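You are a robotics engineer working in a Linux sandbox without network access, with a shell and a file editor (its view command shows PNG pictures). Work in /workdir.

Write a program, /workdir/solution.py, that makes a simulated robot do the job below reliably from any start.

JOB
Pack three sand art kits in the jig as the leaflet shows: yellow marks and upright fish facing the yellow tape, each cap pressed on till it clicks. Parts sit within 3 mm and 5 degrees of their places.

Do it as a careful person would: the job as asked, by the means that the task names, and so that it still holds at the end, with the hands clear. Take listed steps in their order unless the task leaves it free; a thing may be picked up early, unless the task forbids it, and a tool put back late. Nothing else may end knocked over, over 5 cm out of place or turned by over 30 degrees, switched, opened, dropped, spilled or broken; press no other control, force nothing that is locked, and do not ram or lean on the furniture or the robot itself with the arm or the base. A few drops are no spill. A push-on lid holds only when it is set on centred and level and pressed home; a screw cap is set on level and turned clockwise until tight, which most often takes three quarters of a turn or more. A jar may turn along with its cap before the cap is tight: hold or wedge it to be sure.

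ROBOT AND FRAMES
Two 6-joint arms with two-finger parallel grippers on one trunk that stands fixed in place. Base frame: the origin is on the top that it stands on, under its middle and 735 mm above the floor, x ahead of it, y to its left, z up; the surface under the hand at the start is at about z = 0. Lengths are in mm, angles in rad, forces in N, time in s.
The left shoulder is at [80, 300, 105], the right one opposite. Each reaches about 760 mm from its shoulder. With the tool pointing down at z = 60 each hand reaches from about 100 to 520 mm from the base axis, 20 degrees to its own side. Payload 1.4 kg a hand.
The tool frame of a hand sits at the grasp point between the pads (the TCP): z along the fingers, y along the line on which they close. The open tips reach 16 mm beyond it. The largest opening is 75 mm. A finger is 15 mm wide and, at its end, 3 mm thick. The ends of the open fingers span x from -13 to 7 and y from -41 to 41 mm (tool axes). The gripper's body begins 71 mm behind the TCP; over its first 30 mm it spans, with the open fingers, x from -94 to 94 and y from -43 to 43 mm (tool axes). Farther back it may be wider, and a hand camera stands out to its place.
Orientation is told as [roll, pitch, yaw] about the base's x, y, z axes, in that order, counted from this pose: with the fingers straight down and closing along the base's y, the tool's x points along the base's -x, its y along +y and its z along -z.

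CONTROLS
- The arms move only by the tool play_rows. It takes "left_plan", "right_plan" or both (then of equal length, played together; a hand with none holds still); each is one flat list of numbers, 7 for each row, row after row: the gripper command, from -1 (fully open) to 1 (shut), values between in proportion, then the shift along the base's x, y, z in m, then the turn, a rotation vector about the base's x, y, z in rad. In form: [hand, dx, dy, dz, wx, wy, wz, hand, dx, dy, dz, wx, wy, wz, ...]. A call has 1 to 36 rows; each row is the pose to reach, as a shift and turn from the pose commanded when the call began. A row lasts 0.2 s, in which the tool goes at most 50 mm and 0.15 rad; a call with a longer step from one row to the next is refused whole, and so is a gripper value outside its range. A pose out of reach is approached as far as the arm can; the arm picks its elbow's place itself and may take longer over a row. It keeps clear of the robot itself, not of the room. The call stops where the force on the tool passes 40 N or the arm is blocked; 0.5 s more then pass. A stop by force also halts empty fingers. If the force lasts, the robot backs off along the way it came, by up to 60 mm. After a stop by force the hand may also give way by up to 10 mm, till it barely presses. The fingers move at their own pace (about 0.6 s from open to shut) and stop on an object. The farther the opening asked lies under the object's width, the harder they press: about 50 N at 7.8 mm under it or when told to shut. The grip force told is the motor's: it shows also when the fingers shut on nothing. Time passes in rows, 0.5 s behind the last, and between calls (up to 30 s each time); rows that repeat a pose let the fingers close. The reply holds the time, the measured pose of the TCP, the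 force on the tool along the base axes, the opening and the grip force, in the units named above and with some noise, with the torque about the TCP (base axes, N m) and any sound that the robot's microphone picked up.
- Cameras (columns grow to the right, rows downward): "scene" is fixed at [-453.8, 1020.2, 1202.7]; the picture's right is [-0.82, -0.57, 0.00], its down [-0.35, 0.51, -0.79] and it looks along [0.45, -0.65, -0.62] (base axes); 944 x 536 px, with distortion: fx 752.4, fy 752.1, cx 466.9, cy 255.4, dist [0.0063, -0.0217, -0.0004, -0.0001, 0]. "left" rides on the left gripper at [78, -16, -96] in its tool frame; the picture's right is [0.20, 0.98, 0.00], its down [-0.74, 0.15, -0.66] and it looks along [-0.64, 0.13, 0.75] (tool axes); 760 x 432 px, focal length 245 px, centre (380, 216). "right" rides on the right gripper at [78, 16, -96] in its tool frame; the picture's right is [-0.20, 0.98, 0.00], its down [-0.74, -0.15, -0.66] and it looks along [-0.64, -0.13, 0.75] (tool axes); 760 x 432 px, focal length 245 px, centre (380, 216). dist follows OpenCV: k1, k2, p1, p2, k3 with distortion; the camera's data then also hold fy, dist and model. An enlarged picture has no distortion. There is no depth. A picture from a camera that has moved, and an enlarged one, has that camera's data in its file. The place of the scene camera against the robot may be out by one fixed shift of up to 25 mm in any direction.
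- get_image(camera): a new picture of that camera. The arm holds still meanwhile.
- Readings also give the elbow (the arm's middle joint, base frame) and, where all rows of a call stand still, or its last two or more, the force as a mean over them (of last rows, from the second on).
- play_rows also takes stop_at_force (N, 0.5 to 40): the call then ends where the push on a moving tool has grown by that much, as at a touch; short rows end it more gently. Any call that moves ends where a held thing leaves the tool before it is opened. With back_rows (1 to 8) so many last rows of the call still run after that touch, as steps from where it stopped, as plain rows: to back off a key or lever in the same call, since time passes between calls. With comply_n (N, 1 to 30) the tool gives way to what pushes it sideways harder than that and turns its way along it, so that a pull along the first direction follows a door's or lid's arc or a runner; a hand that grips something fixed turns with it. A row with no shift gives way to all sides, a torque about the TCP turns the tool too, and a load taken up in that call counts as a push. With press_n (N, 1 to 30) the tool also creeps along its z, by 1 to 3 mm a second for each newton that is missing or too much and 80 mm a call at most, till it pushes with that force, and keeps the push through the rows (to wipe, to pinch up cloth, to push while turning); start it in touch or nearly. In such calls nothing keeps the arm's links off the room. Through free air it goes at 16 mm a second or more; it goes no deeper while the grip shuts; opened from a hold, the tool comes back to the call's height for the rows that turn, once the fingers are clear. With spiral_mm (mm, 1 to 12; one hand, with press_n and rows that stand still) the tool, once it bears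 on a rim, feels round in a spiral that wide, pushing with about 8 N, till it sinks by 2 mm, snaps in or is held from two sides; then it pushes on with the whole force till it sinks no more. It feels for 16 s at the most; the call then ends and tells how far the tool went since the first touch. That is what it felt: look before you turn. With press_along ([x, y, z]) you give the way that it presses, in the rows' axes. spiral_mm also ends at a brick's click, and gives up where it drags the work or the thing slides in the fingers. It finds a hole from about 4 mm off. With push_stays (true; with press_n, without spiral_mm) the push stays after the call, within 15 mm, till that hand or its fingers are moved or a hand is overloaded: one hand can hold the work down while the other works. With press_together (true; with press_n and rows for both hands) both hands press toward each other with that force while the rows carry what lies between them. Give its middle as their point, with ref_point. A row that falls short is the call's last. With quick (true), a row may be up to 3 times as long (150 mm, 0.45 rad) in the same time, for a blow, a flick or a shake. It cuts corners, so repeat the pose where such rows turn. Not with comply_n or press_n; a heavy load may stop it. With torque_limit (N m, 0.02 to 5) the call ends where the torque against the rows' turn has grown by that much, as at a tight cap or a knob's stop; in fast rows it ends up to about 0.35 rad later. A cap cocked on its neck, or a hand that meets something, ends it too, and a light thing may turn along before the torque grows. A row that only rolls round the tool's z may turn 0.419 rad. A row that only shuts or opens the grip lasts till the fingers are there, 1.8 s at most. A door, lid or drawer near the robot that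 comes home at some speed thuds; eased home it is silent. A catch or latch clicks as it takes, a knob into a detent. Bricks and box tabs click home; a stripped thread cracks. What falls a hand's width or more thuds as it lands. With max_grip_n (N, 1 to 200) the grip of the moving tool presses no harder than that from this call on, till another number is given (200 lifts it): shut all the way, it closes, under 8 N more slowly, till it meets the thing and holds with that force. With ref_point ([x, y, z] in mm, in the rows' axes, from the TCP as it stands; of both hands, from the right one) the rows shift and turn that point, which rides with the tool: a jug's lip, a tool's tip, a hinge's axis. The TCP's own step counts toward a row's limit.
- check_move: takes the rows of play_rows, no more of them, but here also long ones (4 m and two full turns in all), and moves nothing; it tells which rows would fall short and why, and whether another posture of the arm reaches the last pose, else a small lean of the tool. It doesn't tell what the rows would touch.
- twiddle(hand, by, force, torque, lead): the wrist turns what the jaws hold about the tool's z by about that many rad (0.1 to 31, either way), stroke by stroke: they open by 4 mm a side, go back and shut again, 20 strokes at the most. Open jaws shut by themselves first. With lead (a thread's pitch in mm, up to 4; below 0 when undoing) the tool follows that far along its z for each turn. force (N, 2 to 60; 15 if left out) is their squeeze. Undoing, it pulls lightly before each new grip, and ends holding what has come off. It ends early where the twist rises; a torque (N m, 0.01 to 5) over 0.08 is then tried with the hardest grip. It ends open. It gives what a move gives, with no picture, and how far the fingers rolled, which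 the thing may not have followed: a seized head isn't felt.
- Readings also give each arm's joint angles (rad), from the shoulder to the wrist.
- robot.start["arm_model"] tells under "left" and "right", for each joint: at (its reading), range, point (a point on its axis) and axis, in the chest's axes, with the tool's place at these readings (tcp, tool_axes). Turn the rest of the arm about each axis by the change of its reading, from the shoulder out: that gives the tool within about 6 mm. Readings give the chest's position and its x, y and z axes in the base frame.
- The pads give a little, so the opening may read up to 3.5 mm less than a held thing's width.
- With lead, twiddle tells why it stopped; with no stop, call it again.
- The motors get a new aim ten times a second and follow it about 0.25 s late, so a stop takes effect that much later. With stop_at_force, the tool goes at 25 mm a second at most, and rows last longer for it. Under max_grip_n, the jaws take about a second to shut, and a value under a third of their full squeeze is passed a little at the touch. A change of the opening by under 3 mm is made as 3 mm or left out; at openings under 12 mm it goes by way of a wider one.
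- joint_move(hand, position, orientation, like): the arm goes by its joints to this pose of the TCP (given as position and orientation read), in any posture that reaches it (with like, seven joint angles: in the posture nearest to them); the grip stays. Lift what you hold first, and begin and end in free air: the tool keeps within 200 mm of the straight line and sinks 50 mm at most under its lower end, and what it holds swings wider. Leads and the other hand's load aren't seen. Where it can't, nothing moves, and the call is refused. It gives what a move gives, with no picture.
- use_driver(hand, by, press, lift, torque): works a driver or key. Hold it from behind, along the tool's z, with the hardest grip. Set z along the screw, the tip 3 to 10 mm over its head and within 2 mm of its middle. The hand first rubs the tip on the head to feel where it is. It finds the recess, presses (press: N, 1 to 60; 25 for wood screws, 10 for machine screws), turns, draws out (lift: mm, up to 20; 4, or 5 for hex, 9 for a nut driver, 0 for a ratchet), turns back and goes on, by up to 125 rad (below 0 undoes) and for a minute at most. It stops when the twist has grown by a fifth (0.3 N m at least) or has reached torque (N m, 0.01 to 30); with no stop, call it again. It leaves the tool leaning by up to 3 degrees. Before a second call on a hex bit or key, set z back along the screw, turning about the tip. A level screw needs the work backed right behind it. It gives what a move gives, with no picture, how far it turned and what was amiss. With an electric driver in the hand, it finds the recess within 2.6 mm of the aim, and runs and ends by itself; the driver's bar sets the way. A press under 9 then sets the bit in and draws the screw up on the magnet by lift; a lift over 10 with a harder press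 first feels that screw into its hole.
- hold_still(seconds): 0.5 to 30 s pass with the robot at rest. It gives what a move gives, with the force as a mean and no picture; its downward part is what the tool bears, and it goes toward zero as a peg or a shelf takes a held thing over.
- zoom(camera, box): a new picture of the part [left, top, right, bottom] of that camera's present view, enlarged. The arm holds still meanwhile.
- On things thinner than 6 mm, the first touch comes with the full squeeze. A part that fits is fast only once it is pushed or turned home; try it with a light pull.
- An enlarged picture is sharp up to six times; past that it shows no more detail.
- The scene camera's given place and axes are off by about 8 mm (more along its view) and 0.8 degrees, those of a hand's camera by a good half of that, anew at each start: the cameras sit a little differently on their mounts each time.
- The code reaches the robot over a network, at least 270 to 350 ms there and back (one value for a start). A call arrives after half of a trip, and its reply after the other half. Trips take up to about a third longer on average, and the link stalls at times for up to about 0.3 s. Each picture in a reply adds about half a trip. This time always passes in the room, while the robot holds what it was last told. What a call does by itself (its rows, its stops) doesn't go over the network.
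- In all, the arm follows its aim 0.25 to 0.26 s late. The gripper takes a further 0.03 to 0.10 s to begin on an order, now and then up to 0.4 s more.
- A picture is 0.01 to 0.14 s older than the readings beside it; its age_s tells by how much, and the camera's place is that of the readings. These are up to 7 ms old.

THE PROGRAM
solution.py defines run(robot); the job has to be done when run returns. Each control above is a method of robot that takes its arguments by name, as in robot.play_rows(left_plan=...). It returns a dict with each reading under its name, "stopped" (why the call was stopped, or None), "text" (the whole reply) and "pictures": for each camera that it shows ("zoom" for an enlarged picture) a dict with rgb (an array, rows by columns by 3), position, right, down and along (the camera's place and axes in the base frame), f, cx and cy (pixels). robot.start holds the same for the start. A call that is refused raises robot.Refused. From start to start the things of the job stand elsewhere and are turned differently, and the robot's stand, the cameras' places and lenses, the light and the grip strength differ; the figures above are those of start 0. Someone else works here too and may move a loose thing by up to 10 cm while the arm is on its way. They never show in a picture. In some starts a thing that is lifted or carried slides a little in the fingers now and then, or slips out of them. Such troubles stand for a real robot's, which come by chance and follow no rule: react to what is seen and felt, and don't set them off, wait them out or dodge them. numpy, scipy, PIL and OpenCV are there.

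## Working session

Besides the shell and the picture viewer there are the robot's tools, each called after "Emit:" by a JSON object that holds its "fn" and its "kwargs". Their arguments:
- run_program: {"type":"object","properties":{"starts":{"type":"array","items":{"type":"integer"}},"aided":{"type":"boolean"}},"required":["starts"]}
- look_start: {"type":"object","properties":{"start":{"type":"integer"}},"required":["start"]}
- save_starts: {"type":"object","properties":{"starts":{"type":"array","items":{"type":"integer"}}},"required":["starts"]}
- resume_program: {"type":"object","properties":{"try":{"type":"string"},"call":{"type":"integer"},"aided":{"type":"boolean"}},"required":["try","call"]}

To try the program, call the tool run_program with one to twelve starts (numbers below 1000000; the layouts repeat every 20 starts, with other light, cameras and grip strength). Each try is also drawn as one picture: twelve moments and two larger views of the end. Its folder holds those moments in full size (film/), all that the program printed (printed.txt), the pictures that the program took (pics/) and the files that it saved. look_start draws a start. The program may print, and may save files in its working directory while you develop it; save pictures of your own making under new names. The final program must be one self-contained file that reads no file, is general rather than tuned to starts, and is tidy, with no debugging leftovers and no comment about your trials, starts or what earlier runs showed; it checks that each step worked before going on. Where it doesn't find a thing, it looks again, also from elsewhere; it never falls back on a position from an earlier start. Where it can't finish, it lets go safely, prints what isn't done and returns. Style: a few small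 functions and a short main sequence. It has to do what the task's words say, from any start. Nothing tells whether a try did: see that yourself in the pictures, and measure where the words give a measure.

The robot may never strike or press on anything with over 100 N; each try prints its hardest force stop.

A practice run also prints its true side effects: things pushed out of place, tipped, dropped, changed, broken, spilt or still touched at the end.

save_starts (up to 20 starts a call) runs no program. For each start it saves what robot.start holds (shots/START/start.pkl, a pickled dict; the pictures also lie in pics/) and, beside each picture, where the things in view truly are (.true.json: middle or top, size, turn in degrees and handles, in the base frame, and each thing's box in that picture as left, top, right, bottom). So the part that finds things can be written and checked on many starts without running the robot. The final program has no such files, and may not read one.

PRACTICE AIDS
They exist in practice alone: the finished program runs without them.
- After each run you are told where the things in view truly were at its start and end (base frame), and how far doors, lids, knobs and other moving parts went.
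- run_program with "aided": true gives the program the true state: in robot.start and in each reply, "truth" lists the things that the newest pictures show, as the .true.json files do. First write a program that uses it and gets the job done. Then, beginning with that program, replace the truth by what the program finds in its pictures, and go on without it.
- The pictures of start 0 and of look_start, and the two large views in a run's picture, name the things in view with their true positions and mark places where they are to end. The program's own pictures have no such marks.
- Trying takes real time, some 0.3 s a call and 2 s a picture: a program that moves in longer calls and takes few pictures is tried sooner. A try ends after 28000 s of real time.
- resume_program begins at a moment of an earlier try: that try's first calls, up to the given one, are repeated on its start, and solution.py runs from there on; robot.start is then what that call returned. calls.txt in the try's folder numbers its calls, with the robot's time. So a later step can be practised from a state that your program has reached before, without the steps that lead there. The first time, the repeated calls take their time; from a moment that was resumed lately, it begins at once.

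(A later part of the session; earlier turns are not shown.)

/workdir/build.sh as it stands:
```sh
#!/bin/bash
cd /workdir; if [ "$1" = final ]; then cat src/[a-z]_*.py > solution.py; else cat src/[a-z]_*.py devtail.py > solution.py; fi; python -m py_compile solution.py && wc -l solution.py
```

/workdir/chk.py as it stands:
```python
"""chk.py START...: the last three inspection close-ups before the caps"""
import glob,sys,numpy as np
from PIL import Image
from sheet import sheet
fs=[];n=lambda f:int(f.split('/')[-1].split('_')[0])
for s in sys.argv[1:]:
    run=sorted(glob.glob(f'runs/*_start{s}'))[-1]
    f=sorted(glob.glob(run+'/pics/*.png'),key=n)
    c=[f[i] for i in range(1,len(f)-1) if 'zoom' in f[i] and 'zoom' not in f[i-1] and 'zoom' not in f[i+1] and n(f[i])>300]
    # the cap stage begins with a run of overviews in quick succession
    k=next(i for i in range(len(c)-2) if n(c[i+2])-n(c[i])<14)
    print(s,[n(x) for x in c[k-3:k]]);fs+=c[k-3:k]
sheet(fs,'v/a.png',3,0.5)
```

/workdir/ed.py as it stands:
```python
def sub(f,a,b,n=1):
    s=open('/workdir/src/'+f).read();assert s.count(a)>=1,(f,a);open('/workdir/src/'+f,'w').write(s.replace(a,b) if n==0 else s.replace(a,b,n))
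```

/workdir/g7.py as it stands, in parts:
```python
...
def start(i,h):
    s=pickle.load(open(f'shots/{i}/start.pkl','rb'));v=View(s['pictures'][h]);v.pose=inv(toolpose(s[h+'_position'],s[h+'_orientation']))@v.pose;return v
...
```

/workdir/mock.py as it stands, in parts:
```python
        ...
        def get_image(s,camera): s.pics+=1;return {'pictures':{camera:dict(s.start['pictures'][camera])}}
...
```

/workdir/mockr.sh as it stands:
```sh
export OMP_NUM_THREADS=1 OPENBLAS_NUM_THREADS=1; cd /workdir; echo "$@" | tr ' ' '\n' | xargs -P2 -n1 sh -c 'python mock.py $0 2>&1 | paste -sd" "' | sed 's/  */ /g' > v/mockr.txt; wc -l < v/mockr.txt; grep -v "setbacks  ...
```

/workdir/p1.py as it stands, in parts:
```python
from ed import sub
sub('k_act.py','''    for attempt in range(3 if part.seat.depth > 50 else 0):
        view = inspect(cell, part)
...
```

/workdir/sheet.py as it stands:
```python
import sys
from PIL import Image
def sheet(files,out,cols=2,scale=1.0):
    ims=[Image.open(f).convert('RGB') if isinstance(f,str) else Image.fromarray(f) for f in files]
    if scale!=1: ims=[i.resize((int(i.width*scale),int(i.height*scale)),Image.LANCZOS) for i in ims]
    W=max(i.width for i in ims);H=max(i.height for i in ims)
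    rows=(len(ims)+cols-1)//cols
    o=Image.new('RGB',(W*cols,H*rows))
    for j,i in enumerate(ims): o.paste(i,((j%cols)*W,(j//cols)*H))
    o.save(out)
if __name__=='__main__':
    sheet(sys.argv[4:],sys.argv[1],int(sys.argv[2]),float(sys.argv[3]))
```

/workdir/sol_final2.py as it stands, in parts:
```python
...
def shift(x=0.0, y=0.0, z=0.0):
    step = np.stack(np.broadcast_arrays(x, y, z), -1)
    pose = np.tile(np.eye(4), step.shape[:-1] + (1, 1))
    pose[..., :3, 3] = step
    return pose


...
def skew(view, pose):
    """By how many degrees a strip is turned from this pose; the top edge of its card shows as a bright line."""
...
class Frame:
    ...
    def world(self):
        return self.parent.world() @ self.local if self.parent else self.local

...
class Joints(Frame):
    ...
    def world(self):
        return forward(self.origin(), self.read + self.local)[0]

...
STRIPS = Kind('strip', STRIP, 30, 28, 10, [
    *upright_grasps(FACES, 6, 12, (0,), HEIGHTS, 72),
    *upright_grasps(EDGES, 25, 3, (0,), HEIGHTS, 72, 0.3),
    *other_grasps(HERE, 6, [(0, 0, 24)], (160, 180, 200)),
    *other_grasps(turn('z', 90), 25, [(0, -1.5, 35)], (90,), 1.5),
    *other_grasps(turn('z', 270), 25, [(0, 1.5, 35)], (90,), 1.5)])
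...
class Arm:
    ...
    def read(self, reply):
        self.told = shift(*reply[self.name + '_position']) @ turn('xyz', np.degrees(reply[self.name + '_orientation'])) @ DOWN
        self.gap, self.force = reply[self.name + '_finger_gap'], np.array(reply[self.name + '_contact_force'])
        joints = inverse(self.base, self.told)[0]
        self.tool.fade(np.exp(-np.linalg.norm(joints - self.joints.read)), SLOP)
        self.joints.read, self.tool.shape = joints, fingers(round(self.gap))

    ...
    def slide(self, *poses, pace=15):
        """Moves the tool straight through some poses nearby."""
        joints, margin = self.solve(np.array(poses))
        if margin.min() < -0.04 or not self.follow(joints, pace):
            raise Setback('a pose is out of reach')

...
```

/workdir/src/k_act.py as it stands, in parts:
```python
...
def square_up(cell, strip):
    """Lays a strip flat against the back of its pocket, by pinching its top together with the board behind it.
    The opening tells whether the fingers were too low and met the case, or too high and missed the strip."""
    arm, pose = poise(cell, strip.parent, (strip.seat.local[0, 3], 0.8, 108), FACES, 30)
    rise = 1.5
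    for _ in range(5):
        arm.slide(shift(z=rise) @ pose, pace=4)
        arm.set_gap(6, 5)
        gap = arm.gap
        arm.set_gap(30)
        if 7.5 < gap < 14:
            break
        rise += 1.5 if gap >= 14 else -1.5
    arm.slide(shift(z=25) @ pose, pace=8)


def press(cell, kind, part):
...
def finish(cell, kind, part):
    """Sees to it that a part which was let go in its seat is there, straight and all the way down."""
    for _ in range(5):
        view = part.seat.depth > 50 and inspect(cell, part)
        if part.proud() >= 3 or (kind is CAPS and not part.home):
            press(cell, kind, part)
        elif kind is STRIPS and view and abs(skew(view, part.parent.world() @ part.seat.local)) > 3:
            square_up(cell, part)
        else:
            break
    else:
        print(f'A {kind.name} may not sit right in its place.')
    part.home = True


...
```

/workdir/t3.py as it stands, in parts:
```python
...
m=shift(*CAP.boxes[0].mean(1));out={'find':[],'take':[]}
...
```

Emit:
{"fn": "run_program", "kwargs": {"starts": [78,79,80,81,82,83,84,85]}}

```text
start 78: the program ran to its end; ended at 1546 s after 835 calls; force stops 0; side effects: none; picture: runs/037_start78/film.png
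truly, at the start (base frame, mm): packing jig middle [238.0, -103.0, 20.0], turned 11.0 degrees; clear kit case middle [215.0, 137.0, 65.0], turned -90.0 degrees; fish picture board middle [214.0, -375.0, 71.0], turned -90.0 degrees; carded sand strip middle [215.0, -458.0, 67.0], turned -90.0 degrees; long peeling stick middle [213.0, -509.0, 68.0], turned -90.0 degrees; clear kit case middle [295.0, 137.0, 65.0], turned -90.0 degrees; fish picture board middle [294.0, -375.0, 71.0], turned -90.0 degrees; carded sand strip middle [295.0, -458.0, 67.0], turned -90.0 degrees; long peeling stick middle [294.0, -512.0, 68.0], turned -90.0 degrees; clear kit case middle [375.0, 137.0, 65.0], turned -90.0 degrees; fish picture board middle [377.0, -375.0, 71.0], turned -90.0 degrees; carded sand strip middle [375.0, -458.0, 67.0], turned -90.0 degrees; long peeling stick middle [376.0, -508.0, 68.0], turned -90.0 degrees; red header cap middle [218.0, 295.0, 21.0], turned 105.0 degrees; red header cap middle [295.0, 255.0, 33.0], turned -90.0 degrees; red header cap middle [389.0, 262.0, 21.0], turned -89.0 degrees
truly, at the end (base frame, mm): packing jig middle [238.0, -103.0, 20.0], turned 11.0 degrees; clear kit case middle [130.0, -123.0, 64.0], turned 10.0 degrees; fish picture board middle [239.0, -97.0, 73.0], turned 11.0 degrees; clear kit case middle [347.0, -82.0, 64.0], turned 11.0 degrees; fish picture board middle [347.0, -76.0, 73.0], turned 11.0 degrees; clear kit case middle [239.0, -103.0, 64.0], turned 11.0 degrees; fish picture board middle [128.0, -118.0, 73.0], turned 11.0 degrees; red header cap middle [239.0, -103.0, 128.0], turned 11.0 degrees; red header cap middle [347.0, -82.0, 128.0], turned -170.0 degrees; red header cap middle [130.0,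 -123.0, 128.0], turned -170.0 degrees

start 79: the program ran to its end; ended at 1560 s after 828 calls; force stops 0; side effects: none; picture: runs/037_start79/film.png
truly, at the start (base frame, mm): packing jig middle [251.0, -25.0, 20.0], turned 172.0 degrees; clear kit case middle [214.0, 146.0, 65.0], turned -91.0 degrees; fish picture board middle [214.0, -375.0, 71.0], turned -90.0 degrees; carded sand strip middle [215.0, -458.0, 67.0], turned -90.0 degrees; long peeling stick middle [213.0, -509.0, 68.0], turned -90.0 degrees; clear kit case middle [294.0, 145.0, 65.0], turned -91.0 degrees; fish picture board middle [294.0, -375.0, 71.0], turned -90.0 degrees; carded sand strip middle [295.0, -458.0, 67.0], turned -90.0 degrees; long peeling stick middle [294.0, -512.0, 68.0], turned -90.0 degrees; clear kit case middle [374.0, 143.0, 65.0], turned -91.0 degrees; fish picture board middle [377.0, -375.0, 71.0], turned -90.0 degrees; carded sand strip middle [375.0, -458.0, 67.0], turned -90.0 degrees; long peeling stick middle [376.0, -508.0, 68.0], turned -90.0 degrees; red header cap middle [216.0, 264.0, 33.0], turned -91.0 degrees; red header cap middle [312.0, 283.0, 21.0], turned -90.0 degrees; red header cap middle [376.0, 261.0, 33.0], turned -91.0 degrees
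truly, at the end (base frame, mm): packing jig middle [251.0, -25.0, 20.0], turned 172.0 degrees; fish picture board middle [140.0, -16.0, 73.0], turned 172.0 degrees; carded sand strip middle [165.0, -10.0, 69.0], turned 172.0 degrees; clear kit case middle [141.0, -11.0, 64.0], turned 172.0 degrees; fish picture board middle [250.0, -31.0, 73.0], turned 172.0 degrees; long peeling stick middle [114.0, -4.0, 70.0], turned 80.0 degrees; clear kit case middle [252.0, -25.0, 64.0], turned 172.0 degrees; long peeling stick middle [225.0, -19.0, 70.0], turned -22.0 degrees; red header cap middle [361.0, -39.0, 128.0], turned 172.0 degrees; red header cap middle [141.0, -11.0, 128.0], turned 172.0 degrees; red header cap middle [252.0, -25.0, 128.0], turned 172.0 degrees

start 80: the program ran to its end; ended at 2124 s after 1063 calls; force stops 0; side effects: none; picture: runs/037_start80/film.png
truly, at the start (base frame, mm): packing jig middle [253.0, -101.0, 20.0], turned 89.0 degrees; clear kit case middle [215.0, 137.0, 65.0], turned -90.0 degrees; fish picture board middle [214.0, -375.0, 71.0], turned -90.0 degrees; carded sand strip middle [215.0, -458.0, 67.0], turned -90.0 degrees; long peeling stick middle [213.0, -509.0, 68.0], turned -90.0 degrees; clear kit case middle [295.0, 137.0, 65.0], turned -90.0 degrees; fish picture board middle [294.0, -375.0, 71.0], turned -90.0 degrees; carded sand strip middle [295.0, -458.0, 67.0], turned -90.0 degrees; long peeling stick middle [294.0, -512.0, 68.0], turned -90.0 degrees; clear kit case middle [375.0, 137.0, 65.0], turned -90.0 degrees; fish picture board middle [377.0, -375.0, 71.0], turned -90.0 degrees; carded sand strip middle [375.0, -458.0, 67.0], turned -90.0 degrees; long peeling stick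 middle [376.0, -508.0, 68.0], turned -90.0 degrees; red header cap middle [215.0, 255.0, 33.0], turned -90.0 degrees; red header cap middle [302.0, 293.0, 21.0], turned 113.0 degrees; red header cap middle [360.0, 296.0, 21.0], turned -93.0 degrees
truly, at the end (base frame, mm): packing jig middle [253.0, -101.0, 20.0], turned 89.0 degrees; clear kit case middle [251.0, -211.0, 64.0], turned 89.0 degrees; fish picture board middle [250.0, 11.0, 73.0], turned 89.0 degrees; clear kit case middle [254.0, -101.0, 64.0], turned 89.0 degrees; fish picture board middle [249.0, -101.0, 73.0], turned 89.0 degrees; clear kit case middle [255.0, 10.0, 64.0], turned 89.0 degrees; fish picture board middle [244.0, -213.0, 73.0], turned 89.0 degrees; red header cap middle [255.0, 10.0, 128.0], turned -91.0 degrees; red header cap middle [251.0, -211.0, 128.0], turned -91.0 degrees; red header cap middle [254.0, -101.0, 128.0], turned -91.0 degrees

start 81: the program ran to its end; ended at 1742 s after 918 calls; force stops 0; side effects: none; picture: runs/037_start81/film.png
truly, at the start (base frame, mm): packing jig middle [263.0, 152.0, 20.0], turned 61.0 degrees; clear kit case middle [217.0, 395.0, 65.0], turned -91.0 degrees; fish picture board middle [214.0, -125.0, 71.0], turned -90.0 degrees; carded sand strip middle [215.0, -208.0, 67.0], turned -90.0 degrees; long peeling stick middle [213.0, -259.0, 68.0], turned -90.0 degrees; clear kit case middle [297.0, 394.0, 65.0], turned -91.0 degrees; fish picture board middle [294.0, -125.0, 71.0], turned -90.0 degrees; carded sand strip middle [295.0, -208.0, 67.0], turned -90.0 degrees; long peeling stick middle [294.0, -262.0, 68.0], turned -90.0 degrees; clear kit case middle [377.0, 393.0, 65.0], turned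 -91.0 degrees; fish picture board middle [377.0, -125.0, 71.0], turned -90.0 degrees; carded sand strip middle [375.0, -208.0, 67.0], turned -90.0 degrees; long peeling stick middle [376.0, -258.0, 68.0], turned -90.0 degrees; red header cap middle [218.0, 513.0, 33.0], turned -91.0 degrees; red header cap middle [325.0, 524.0, 21.0], turned 99.0 degrees; red header cap middle [402.0, 542.0, 21.0], turned -144.0 degrees
truly, at the end (base frame, mm): packing jig middle [263.0, 152.0, 20.0], turned 61.0 degrees; clear kit case middle [210.0, 55.0, 64.0], turned 61.0 degrees; fish picture board middle [259.0, 153.0, 73.0], turned 61.0 degrees; clear kit case middle [263.0, 151.0, 64.0], turned 61.0 degrees; fish picture board middle [312.0, 249.0, 73.0], turned 61.0 degrees; clear kit case middle [317.0, 248.0, 64.0], turned 61.0 degrees; fish picture board middle [206.0, 58.0, 73.0], turned 61.0 degrees; red header cap middle [210.0, 55.0, 128.0], turned 61.0 degrees; red header cap middle [263.0, 151.0, 128.0], turned -119.0 degrees; red header cap middle [317.0, 248.0, 128.0], turned -119.0 degrees

start 82: the program ran to its end; ended at 1484 s after 838 calls; force stops 0; side effects: none; picture: runs/037_start82/film.png
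truly, at the start (base frame, mm): packing jig middle [288.0, 57.0, 20.0], turned -171.0 degrees; clear kit case middle [268.0, 395.0, 65.0], turned -94.0 degrees; fish picture board middle [264.0, -125.0, 71.0], turned -90.0 degrees; carded sand strip middle [265.0, -208.0, 67.0], turned -90.0 degrees; long peeling stick middle [263.0, -259.0, 68.0], turned -90.0 degrees; clear kit case middle [347.0, 390.0, 65.0], turned -94.0 degrees; fish picture board middle [344.0, -125.0, 71.0], turned -90.0 degrees; carded sand strip middle [345.0, -208.0, 67.0], turned -90.0 degrees; long peeling stick middle [344.0, -262.0, 68.0], turned -90.0 degrees; clear kit case middle [427.0, 385.0, 65.0], turned -94.0 degrees; fish picture board middle [427.0, -125.0, 71.0], turned -90.0 degrees; carded sand strip middle [425.0, -208.0, 67.0], turned -90.0 degrees; long peeling stick middle [426.0, -258.0, 68.0], turned -90.0 degrees; red header cap middle [275.0, 513.0, 33.0], turned -94.0 degrees; red header cap middle [354.0, 559.0, 21.0], turned -171.0 degrees; red header cap middle [435.0, 503.0, 33.0], turned -94.0 degrees
truly, at the end (base frame, mm): packing jig middle [288.0, 57.0, 20.0], turned -171.0 degrees; clear kit case middle [288.0, 57.0, 64.0], turned -171.0 degrees; fish picture board middle [180.0, 34.0, 73.0], turned -171.0 degrees; carded sand strip middle [203.0, 46.0, 69.0], turned -171.0 degrees; long peeling stick middle [151.0, 38.0, 70.0], turned 54.0 degrees; clear kit case middle [180.0, 40.0, 64.0], turned -171.0 degrees; fish picture board middle [288.0, 52.0, 73.0], turned -171.0 degrees; carded sand strip middle [418.0, 79.0, 69.0], turned -171.0 degrees; long peeling stick middle [260.0, 56.0, 70.0], turned 3.0 degrees; clear kit case middle [397.0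, 74.0, 64.0], turned -171.0 degrees; fish picture board middle [398.0, 70.0, 73.0], turned -171.0 degrees; carded sand strip middle [310.0, 62.0, 69.0], turned -171.0 degrees; long peeling stick middle [370.0, 71.0, 70.0], turned -2.0 degrees; red header cap middle [397.0, 74.0, 128.0], turned -171.0 degrees; red header cap middle [180.0, 40.0, 128.0], turned 9.0 degrees; red header cap middle [288.0, 57.0, 129.0], turned -171.0 degrees
Trying again: a cap would not go in.

start 83: the program ran to its end; ended at 1658 s after 857 calls; force stops 0; side effects: none; picture: runs/037_start83/film.png
truly, at the start (base frame, mm): packing jig middle [249.0, -85.0, 20.0], turned 144.0 degrees; clear kit case middle [197.0, 137.0, 65.0], turned -91.0 degrees; fish picture board middle [214.0, -375.0, 71.0], turned -90.0 degrees; carded sand strip middle [215.0, -458.0, 67.0], turned -90.0 degrees; long peeling stick middle [213.0, -509.0, 68.0], turned -90.0 degrees; clear kit case middle [277.0, 135.0, 65.0], turned -91.0 degrees; fish picture board middle [294.0, -375.0, 71.0], turned -90.0 degrees; carded sand strip middle [295.0, -458.0, 67.0], turned -90.0 degrees; long peeling stick middle [294.0, -512.0, 68.0], turned -90.0 degrees; clear kit case middle [357.0, 134.0, 65.0], turned -91.0 degrees; fish picture board middle [377.0, -375.0, 71.0], turned -90.0 degrees; carded sand strip middle [375.0, -458.0, 67.0], turned -90.0 degrees; long peeling stick middle [376.0, -508.0, 68.0], turned -90.0 degrees; red header cap middle [220.0, 289.0, 21.0], turned 55.0 degrees; red header cap middle [279.0, 253.0, 33.0], turned -91.0 degrees; red header cap middle [373.0, 303.0, 21.0], turned -176.0 degrees
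truly, at the end (base frame, mm): packing jig middle [249.0, -85.0, 20.0], turned 144.0 degrees; clear kit case middle [250.0, -85.0, 64.0], turned 144.0 degrees; fish picture board middle [158.0, -25.0, 73.0], turned 144.0 degrees; carded sand strip middle [271.0, -95.0, 69.0], turned 144.0 degrees; long peeling stick middle [229.0, -67.0, 70.0], turned 143.0 degrees; clear kit case middle [339.0, -150.0, 64.0], turned 144.0 degrees; fish picture board middle [336.0, -153.0, 73.0], turned 144.0 degrees; carded sand strip middle [359.0, -163.0, 69.0], turned 144.0 degrees; long peeling stick middle [319.0, -130.0, 70.0], turned -49.0 degrees; clear kit case middle [160.0, -20.0, 64.0], turned 144.0 degrees; fish picture board middle [248.0, -89.0, 73.0], turned 144.0 degrees; carded sand strip middle [179.0, -29.0, 69.0], turned 144.0 degrees; long peeling stick middle [138.0, 0.0, 70.0], turned 129.0 degrees; red header cap middle [160.0, -20.0, 128.0], turned -36.0 degrees; red header cap middle [250.0, -85.0, 129.0], turned 144.0 degrees; red header cap middle [339.0, -150.0, 128.0], turned -36.0 degrees

start 84: the program ran to its end; ended at 1535 s after 827 calls; force stops 0; side effects: none; picture: runs/037_start84/film.png
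truly, at the start (base frame, mm): packing jig middle [263.0, -84.0, 20.0], turned -32.0 degrees; clear kit case middle [215.0, 137.0, 65.0], turned -90.0 degrees; fish picture board middle [214.0, -375.0, 71.0], turned -90.0 degrees; carded sand strip middle [215.0, -458.0, 67.0], turned -90.0 degrees; long peeling stick middle [213.0, -509.0, 68.0], turned -90.0 degrees; clear kit case middle [295.0, 137.0, 65.0], turned -90.0 degrees; fish picture board middle [294.0, -375.0, 71.0], turned -90.0 degrees; carded sand strip middle [295.0, -458.0, 67.0], turned -90.0 degrees; long peeling stick middle [294.0, -512.0, 68.0], turned -90.0 degrees; clear kit case middle [375.0, 137.0, 65.0], turned -90.0 degrees; fish picture board middle [377.0, -375.0, 71.0], turned -90.0 degrees; carded sand strip middle [375.0, -458.0, 67.0], turned -90.0 degrees; long peeling stick middle [376.0, -508.0, 68.0], turned -90.0 degrees; red header cap middle [215.0, 255.0, 33.0], turned -90.0 degrees; red header cap middle [307.0, 295.0, 21.0], turned 118.0 degrees; red header cap middle [408.0, 254.0, 21.0], turned 38.0 degrees
truly, at the end (base frame, mm): packing jig middle [263.0, -84.0, 20.0], turned -32.0 degrees; clear kit case middle [170.0, -25.0, 64.0], turned -33.0 degrees; fish picture board middle [361.0, -138.0, 73.0], turned -32.0 degrees; clear kit case middle [264.0, -85.0, 64.0], turned -33.0 degrees; clear kit case middle [357.0, -143.0, 64.0], turned -32.0 degrees; fish picture board middle [172.0, -19.0, 73.0], turned -32.0 degrees; red header cap middle [170.0, -25.0, 128.0], turned -33.0 degrees; red header cap middle [357.0, -143.0, 128.0], turned 148.0 degrees; red header cap middle [264.0, -85.0, 128.0], turned -33.0 degrees

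start 85: the program ran to its end; ended at 1400 s after 801 calls; force stops 0; side effects: none; picture: runs/037_start85/film.png
truly, at the start (base frame, mm): packing jig middle [275.0, 180.0, 20.0], turned -90.0 degrees; clear kit case middle [215.0, 437.0, 65.0], turned -90.0 degrees; fish picture board middle [214.0, -75.0, 71.0], turned -90.0 degrees; carded sand strip middle [215.0, -158.0, 67.0], turned -90.0 degrees; long peeling stick middle [213.0, -209.0, 68.0], turned -90.0 degrees; clear kit case middle [295.0, 437.0, 65.0], turned -90.0 degrees; fish picture board middle [294.0, -75.0, 71.0], turned -90.0 degrees; carded sand strip middle [295.0, -158.0, 67.0], turned -90.0 degrees; long peeling stick middle [294.0, -212.0, 68.0], turned -90.0 degrees; clear kit case middle [375.0, 437.0, 65.0], turned -90.0 degrees; fish picture board middle [377.0, -75.0, 71.0], turned -90.0 degrees; carded sand strip middle [375.0, -158.0, 67.0], turned -90.0 degrees; long peeling stick middle [376.0, -208.0, 68.0], turned -90.0 degrees; red header cap middle [215.0, 555.0, 33.0], turned -90.0 degrees; red header cap middle [312.0, 591.0, 21.0], turned -105.0 degrees; red header cap middle [390.0, 562.0, 21.0], turned -52.0 degrees
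truly, at the end (base frame, mm): packing jig middle [275.0, 180.0, 20.0], turned -90.0 degrees; clear kit case middle [275.0, 290.0, 64.0], turned -90.0 degrees; fish picture board middle [280.0, 181.0, 73.0], turned -90.0 degrees; carded sand strip middle [274.0, 314.0, 69.0], turned -90.0 degrees; long peeling stick middle [273.0, 261.0, 70.0], turned -92.0 degrees; clear kit case middle [276.0, 179.0, 64.0], turned -90.0 degrees; fish picture board middle [281.0, 289.0, 73.0], turned -90.0 degrees; carded sand strip middle [273.0, 202.0, 69.0], turned -90.0 degrees; long peeling stick middle [273.0, 152.0, 70.0], turned 14.0 degrees; clear kit case middle [275.0, 71.0, 64.0], turned -90.0 degrees; fish picture board middle [279.0, 72.0, 73.0], turned -90.0 degrees; carded sand strip middle [271.0, 92.0, 69.0], turned -90.0 degrees; long peeling stick middle [271.0, 43.0, 70.0], turned -16.0 degrees; red header cap middle [276.0, 179.0, 128.0], turned 90.0 degrees; red header cap middle [275.0, 71.0, 128.0], turned 90.0 degrees; red header cap middle [275.0, 290.0, 128.0], turned 90.0 degrees
```

```bash
cd /workdir; python chk.py 78 79 80 81 84
```

```text
78 [577, 623, 669]
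79 [574, 622, 668]
80 []
81 [624, 671, 720]
84 [558, 605, 651]
```

View /workdir/v/a.png

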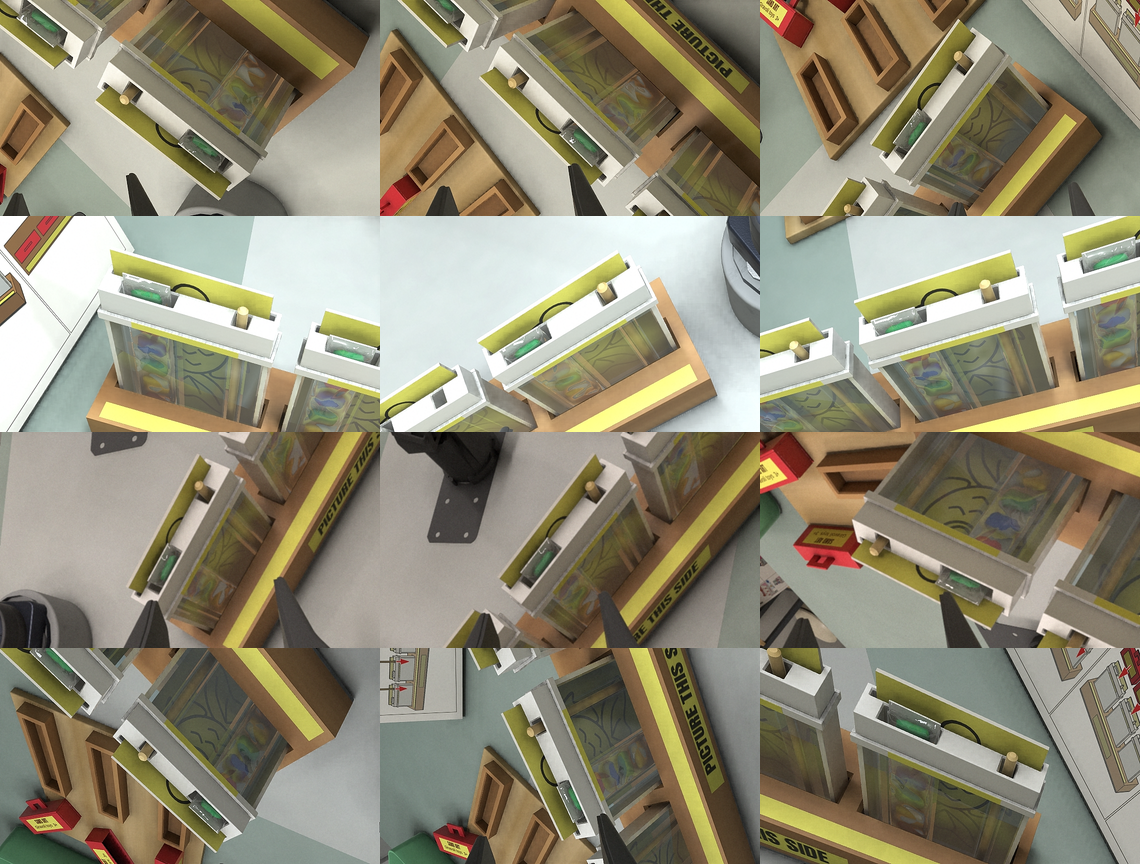

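```bash
cd /workdir; python - <<'E'
s=open('chk.py').read()
a=s.index("    # the cap stage");b=s.index("    print(s,")
s=s[:a]+"""    sig=''.join(x.split('_')[-1][0] for x in f);import re
    t=n(f[[m.start() for m in re.finditer('[lr]{4}z[lr]z[lr]z',sig)][-1]])
    k=sum(n(x)<t for x in c)
"""+s[b:]
open('chk.py','w').write(s)
E
python chk.py 80
```

```text
80 [885, 892, 898]
```

View /workdir/v/a.png

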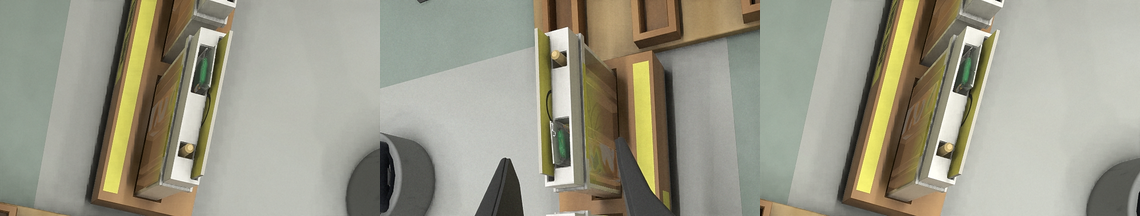

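```bash
cd /workdir; python - <<'E'
import glob
from sheet import sheet
n=lambda f:int(f.split('/')[-1].split('_')[0])
f=sorted(glob.glob('runs/037_start80/pics/*.png'),key=n)
c=[f[i] for i in range(1,len(f)-1) if 'zoom' in f[i] and 'zoom' not in f[i-1] and 'zoom' not in f[i+1] and 560<n(f[i])<900]
print([n(x) for x in c])
sheet(c[-12::2],'v/a.png',3,0.6)
E
```

```text
[561, 566, 614, 621, 668, 673, 704, 709, 757, 762, 812, 818, 824, 830, 879, 885, 892, 898]
```

View /workdir/v/a.png

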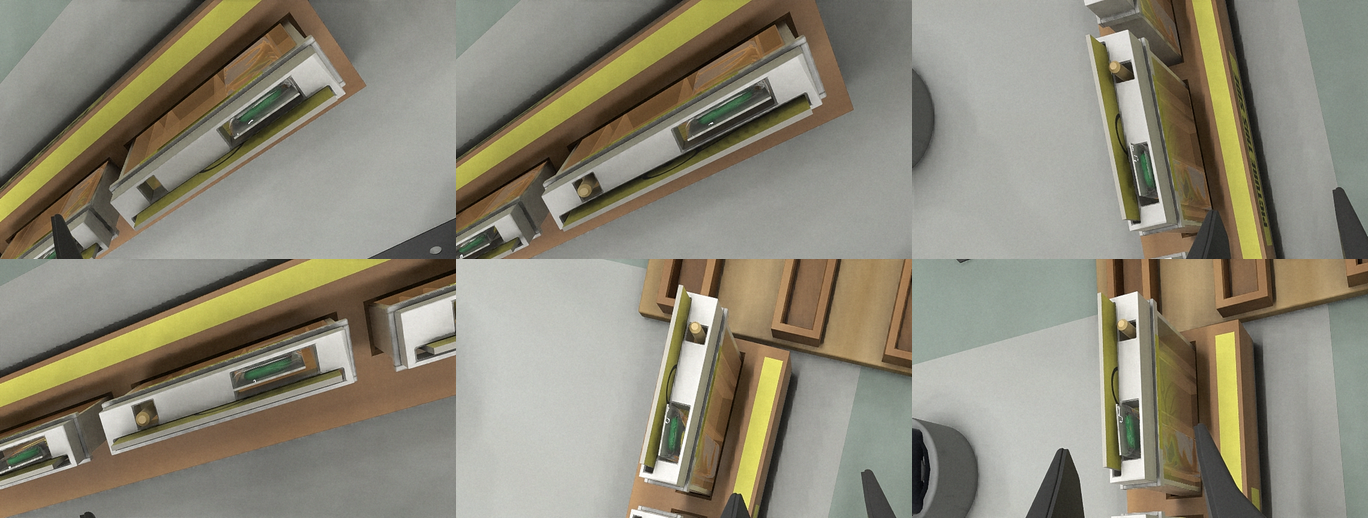

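```bash
cd /workdir; python - <<'E'
import glob,re,collections
rows=[];none=collections.Counter();tot=0
for f in sorted(glob.glob('runs/0*/log.txt')):
    t=open(f).read()
    if 'skew' not in t: continue
    ev=[l.split() for l in t.split('\n') if l.startswith(('      skew','      square','>> square'))]
    seq=[(e[1] if e[0]=='skew' else 'SQ' if e[0]=='>>' else 'g'+e[2]) for e in ev if e[1]!='False']
    if seq: print(f[5:-8],' '.join(seq))
E
```

```text
023_start43 -3.0 SQ g8.2 -0.5 -7.0 SQ g7.0 g18.7 g7.0 g18.3 g18.7 0.0 -1.5 SQ g6.6 g7.0 g18.7 g18.7 g6.6 -1.0
023_start46 0.0 SQ g8.4 0.0 -1.5 SQ g6.8 g18.4 g8.1 0.0 0.0 SQ g6.7 g8.2 0.0
023_start49 0.0 SQ g6.8 g9.9 0.0 -0.5 SQ g18.7 g8.2 0.0 0.0 SQ g7.8 0.5
023_start50 5.5 SQ g7.0 g18.3 g7.0 g18.7 g18.7 0.0 0.5 SQ g14.8 g7.0 g8.6 0.0 0.0 SQ g18.7 g6.6 g8.2 0.0
023_start51 0.0 SQ g8.3 0.5 0.5 SQ g10.9 0.5 1.0 SQ g7.0 g8.0 -1.0
023_start52 5.0 SQ g18.5 g7.0 g18.5 g7.0 g8.5 -0.5 -1.0 SQ g8.2 0.0 -1.0 SQ g6.5 g6.8 g18.5 g8.2 0.0
023_start53 0.0 SQ g18.3 g8.1 0.0 0.0 SQ g18.6 g8.1 0.0 -0.5 SQ g7.2 g6.7 g18.3 g18.6 g8.1 0.0
024_start54 0.0 0.0 -3.0
024_start56 0.0 0.5 7.5 SQ g18.4 g7.2 g7.2 g18.5 g12.2 0.0
024_start57 -0.5 4.5 SQ g18.3 g7.8 0.0 0.0
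024_start58 1.0 0.5 -5.5 SQ g7.0 g18.8 g18.8 g8.2 -0.5
024_start59 0.0 -0.5 -0.5
024_start60 -2.5 None None
024_start61 5.5 SQ g8.3 0.5 -0.5 0.5
```

```bash
cd /workdir; python - <<'E'
from ed import sub
sub('k_act.py','''    """Lays a strip flat against the back of its pocket, by pinching its top together with the board behind it.
    The opening tells whether the fingers were too low and met the case, or too high and missed the strip."""
''','''    """Lays a strip flat against the back of its pocket, by pinching its top together with the board behind it,
    and tells whether that took.  The opening shows if the fingers were too low and met the case, or too high."""
''')
sub('k_act.py','''        rise += 1.5 if gap >= 14 else -1.5
    arm.slide(shift(z=25) @ pose, pace=8)
''','''        rise += 1.5 if gap >= 14 else -1.5
    arm.slide(shift(z=25) @ pose, pace=8)
    return 7.5 < gap < 14
''')
sub('k_act.py','''straight and all the way down."""
    for _ in range(5):
''','''straight and all the way down.
    A strip is squared up unless it is seen to be straight."""
    squared = False
    for _ in range(5):
''')
sub('k_act.py','''        elif kind is STRIPS and view and abs(skew(view, part.parent.world() @ part.seat.local)) > 3:
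            square_up(cell, part)
''','''        elif kind is STRIPS and (abs(skew(view, part.parent.world() @ part.seat.local)) > 3 if view else not squared):
            squared = square_up(cell, part)
''')
E
cat > solution.py <<'E'
def run(robot):
    seen = {}
    for r in [robot.start] + [robot.get_image(camera=c) for c in ('left', 'right', 'scene')]:
        t = r.get('truth') or []
        for x in t if isinstance(t, list) else sum(t.values(), []):
            if 'strip' in str(x) or 'stick' in str(x):
                seen[str(x)[:170]] = 1
    print(*list(seen)[:12], sep='\n')
E
```

```text
(no output)
```

Emit:
{"fn": "resume_program", "kwargs": {"try": "037_start80", "call": 897, "aided": true}}

```text
start 80: the program ran to its end; ended at 1851 s after 3 calls; force stops 0; side effects: none; picture: runs/038_start80/film.png
truly, at the start (base frame, mm): packing jig middle [253.0, -101.0, 20.0], turned 89.0 degrees; clear kit case middle [215.0, 137.0, 65.0], turned -90.0 degrees; fish picture board middle [214.0, -375.0, 71.0], turned -90.0 degrees; carded sand strip middle [215.0, -458.0, 67.0], turned -90.0 degrees; long peeling stick middle [213.0, -509.0, 68.0], turned -90.0 degrees; clear kit case middle [295.0, 137.0, 65.0], turned -90.0 degrees; fish picture board middle [294.0, -375.0, 71.0], turned -90.0 degrees; carded sand strip middle [295.0, -458.0, 67.0], turned -90.0 degrees; long peeling stick middle [294.0, -512.0, 68.0], turned -90.0 degrees; clear kit case middle [375.0, 137.0, 65.0], turned -90.0 degrees; fish picture board middle [377.0, -375.0, 71.0], turned -90.0 degrees; carded sand strip middle [375.0, -458.0, 67.0], turned -90.0 degrees; long peeling stick middle [376.0, -508.0, 68.0], turned -90.0 degrees; red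 header cap middle [215.0, 255.0, 33.0], turned -90.0 degrees; red header cap middle [302.0, 293.0, 21.0], turned 113.0 degrees; red header cap middle [360.0, 296.0, 21.0], turned -93.0 degrees
truly, at the end (base frame, mm): packing jig middle [253.0, -101.0, 20.0], turned 89.0 degrees; clear kit case middle [251.0, -211.0, 64.0], turned 89.0 degrees; fish picture board middle [250.0, 11.0, 73.0], turned 89.0 degrees; carded sand strip middle [257.0, -121.0, 69.0], turned 89.0 degrees; long peeling stick middle [253.0, -184.0, 70.0], turned 0.0 degrees; clear kit case middle [254.0, -101.0, 64.0], turned 89.0 degrees; fish picture board middle [249.0, -101.0, 73.0], turned 89.0 degrees; long peeling stick middle [256.0, -73.0, 70.0], turned 85.0 degrees; clear kit case middle [255.0, 9.0, 64.0], turned 89.0 degrees; fish picture board middle [245.0, -213.0, 73.0], turned 89.0 degrees; carded sand strip middle [255.0, -235.0, 69.0], turned 89.0 degrees; red header cap middle [255.0, 9.0, 129.0], turned -91.0 degrees; red header cap middle [302.0, 293.0, 21.0], turned 113.0 degrees; red header cap middle [360.0, 296.0, 21.0], turned -93.0 degrees; case board middle [295.0, 195.0, 13.0], turned -90.0 degrees; kit packing leaflet middle [562.0, -80.0, 133.0], turned -82.0 degrees
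{'name': 'carded sand strip', 'centre': [257.0, -121.0, 69.0], 'size': [25.0, 6.0, 110.0], 'yaw': 89.0, 'tilt': 0, 'foot_top_z': [14.0, 124.0]}
{'name': 'long peeling stick', 'centre': [253.0, -184.0, 70.0], 'size': [6.0, 6.0, 112.0], 'yaw': 0.0, 'tilt': 0, 'foot_top_z': [14.0, 126.0]}
{'name': 'carded sand strip', 'centre': [257.0, -13.0, 69.0], 'size': [25.0, 6.0, 110.0], 'yaw': 92.0, 'tilt': 0, 'foot_top_z': [14.0, 124.0]}
{'name': 'long peeling stick', 'centre': [256.0, -73.0, 70.0], 'size': [6.0, 6.0, 112.0], 'yaw': 85.0, 'tilt': 0, 'foot_top_z': [14.0, 126.0]}
{'name': 'carded sand strip', 'centre': [255.0, -235.0, 69.0], 'size': [25.0, 6.0, 110.0], 'yaw': 89.0, 'tilt': 0, 'foot_top_z': [14.0, 124.0]}
{'name': 'long peeling stick', 'centre': [258.0, 38.0, 70.0], 'size': [6.0, 6.0, 112.0], 'yaw': 82.0, 'tilt': 0, 'foot_top_z': [14.0, 126.0]}
```

```bash
cd /workdir; ./build.sh final; cp solution.py sol_final3.py; bash mockr.sh 0 1; grep -c ">> square_up" v/mock/log0.txt v/mock/log1.txt; cat v/mockr.txt
```

```text
1760 solution.py
2
v/mock/log0.txt:0
v/mock/log1.txt:0
0: t=1420 pics 301 handovers 6 setbacks {} done 15
1: t=1384 pics 287 handovers 7 setbacks {} done 15
```

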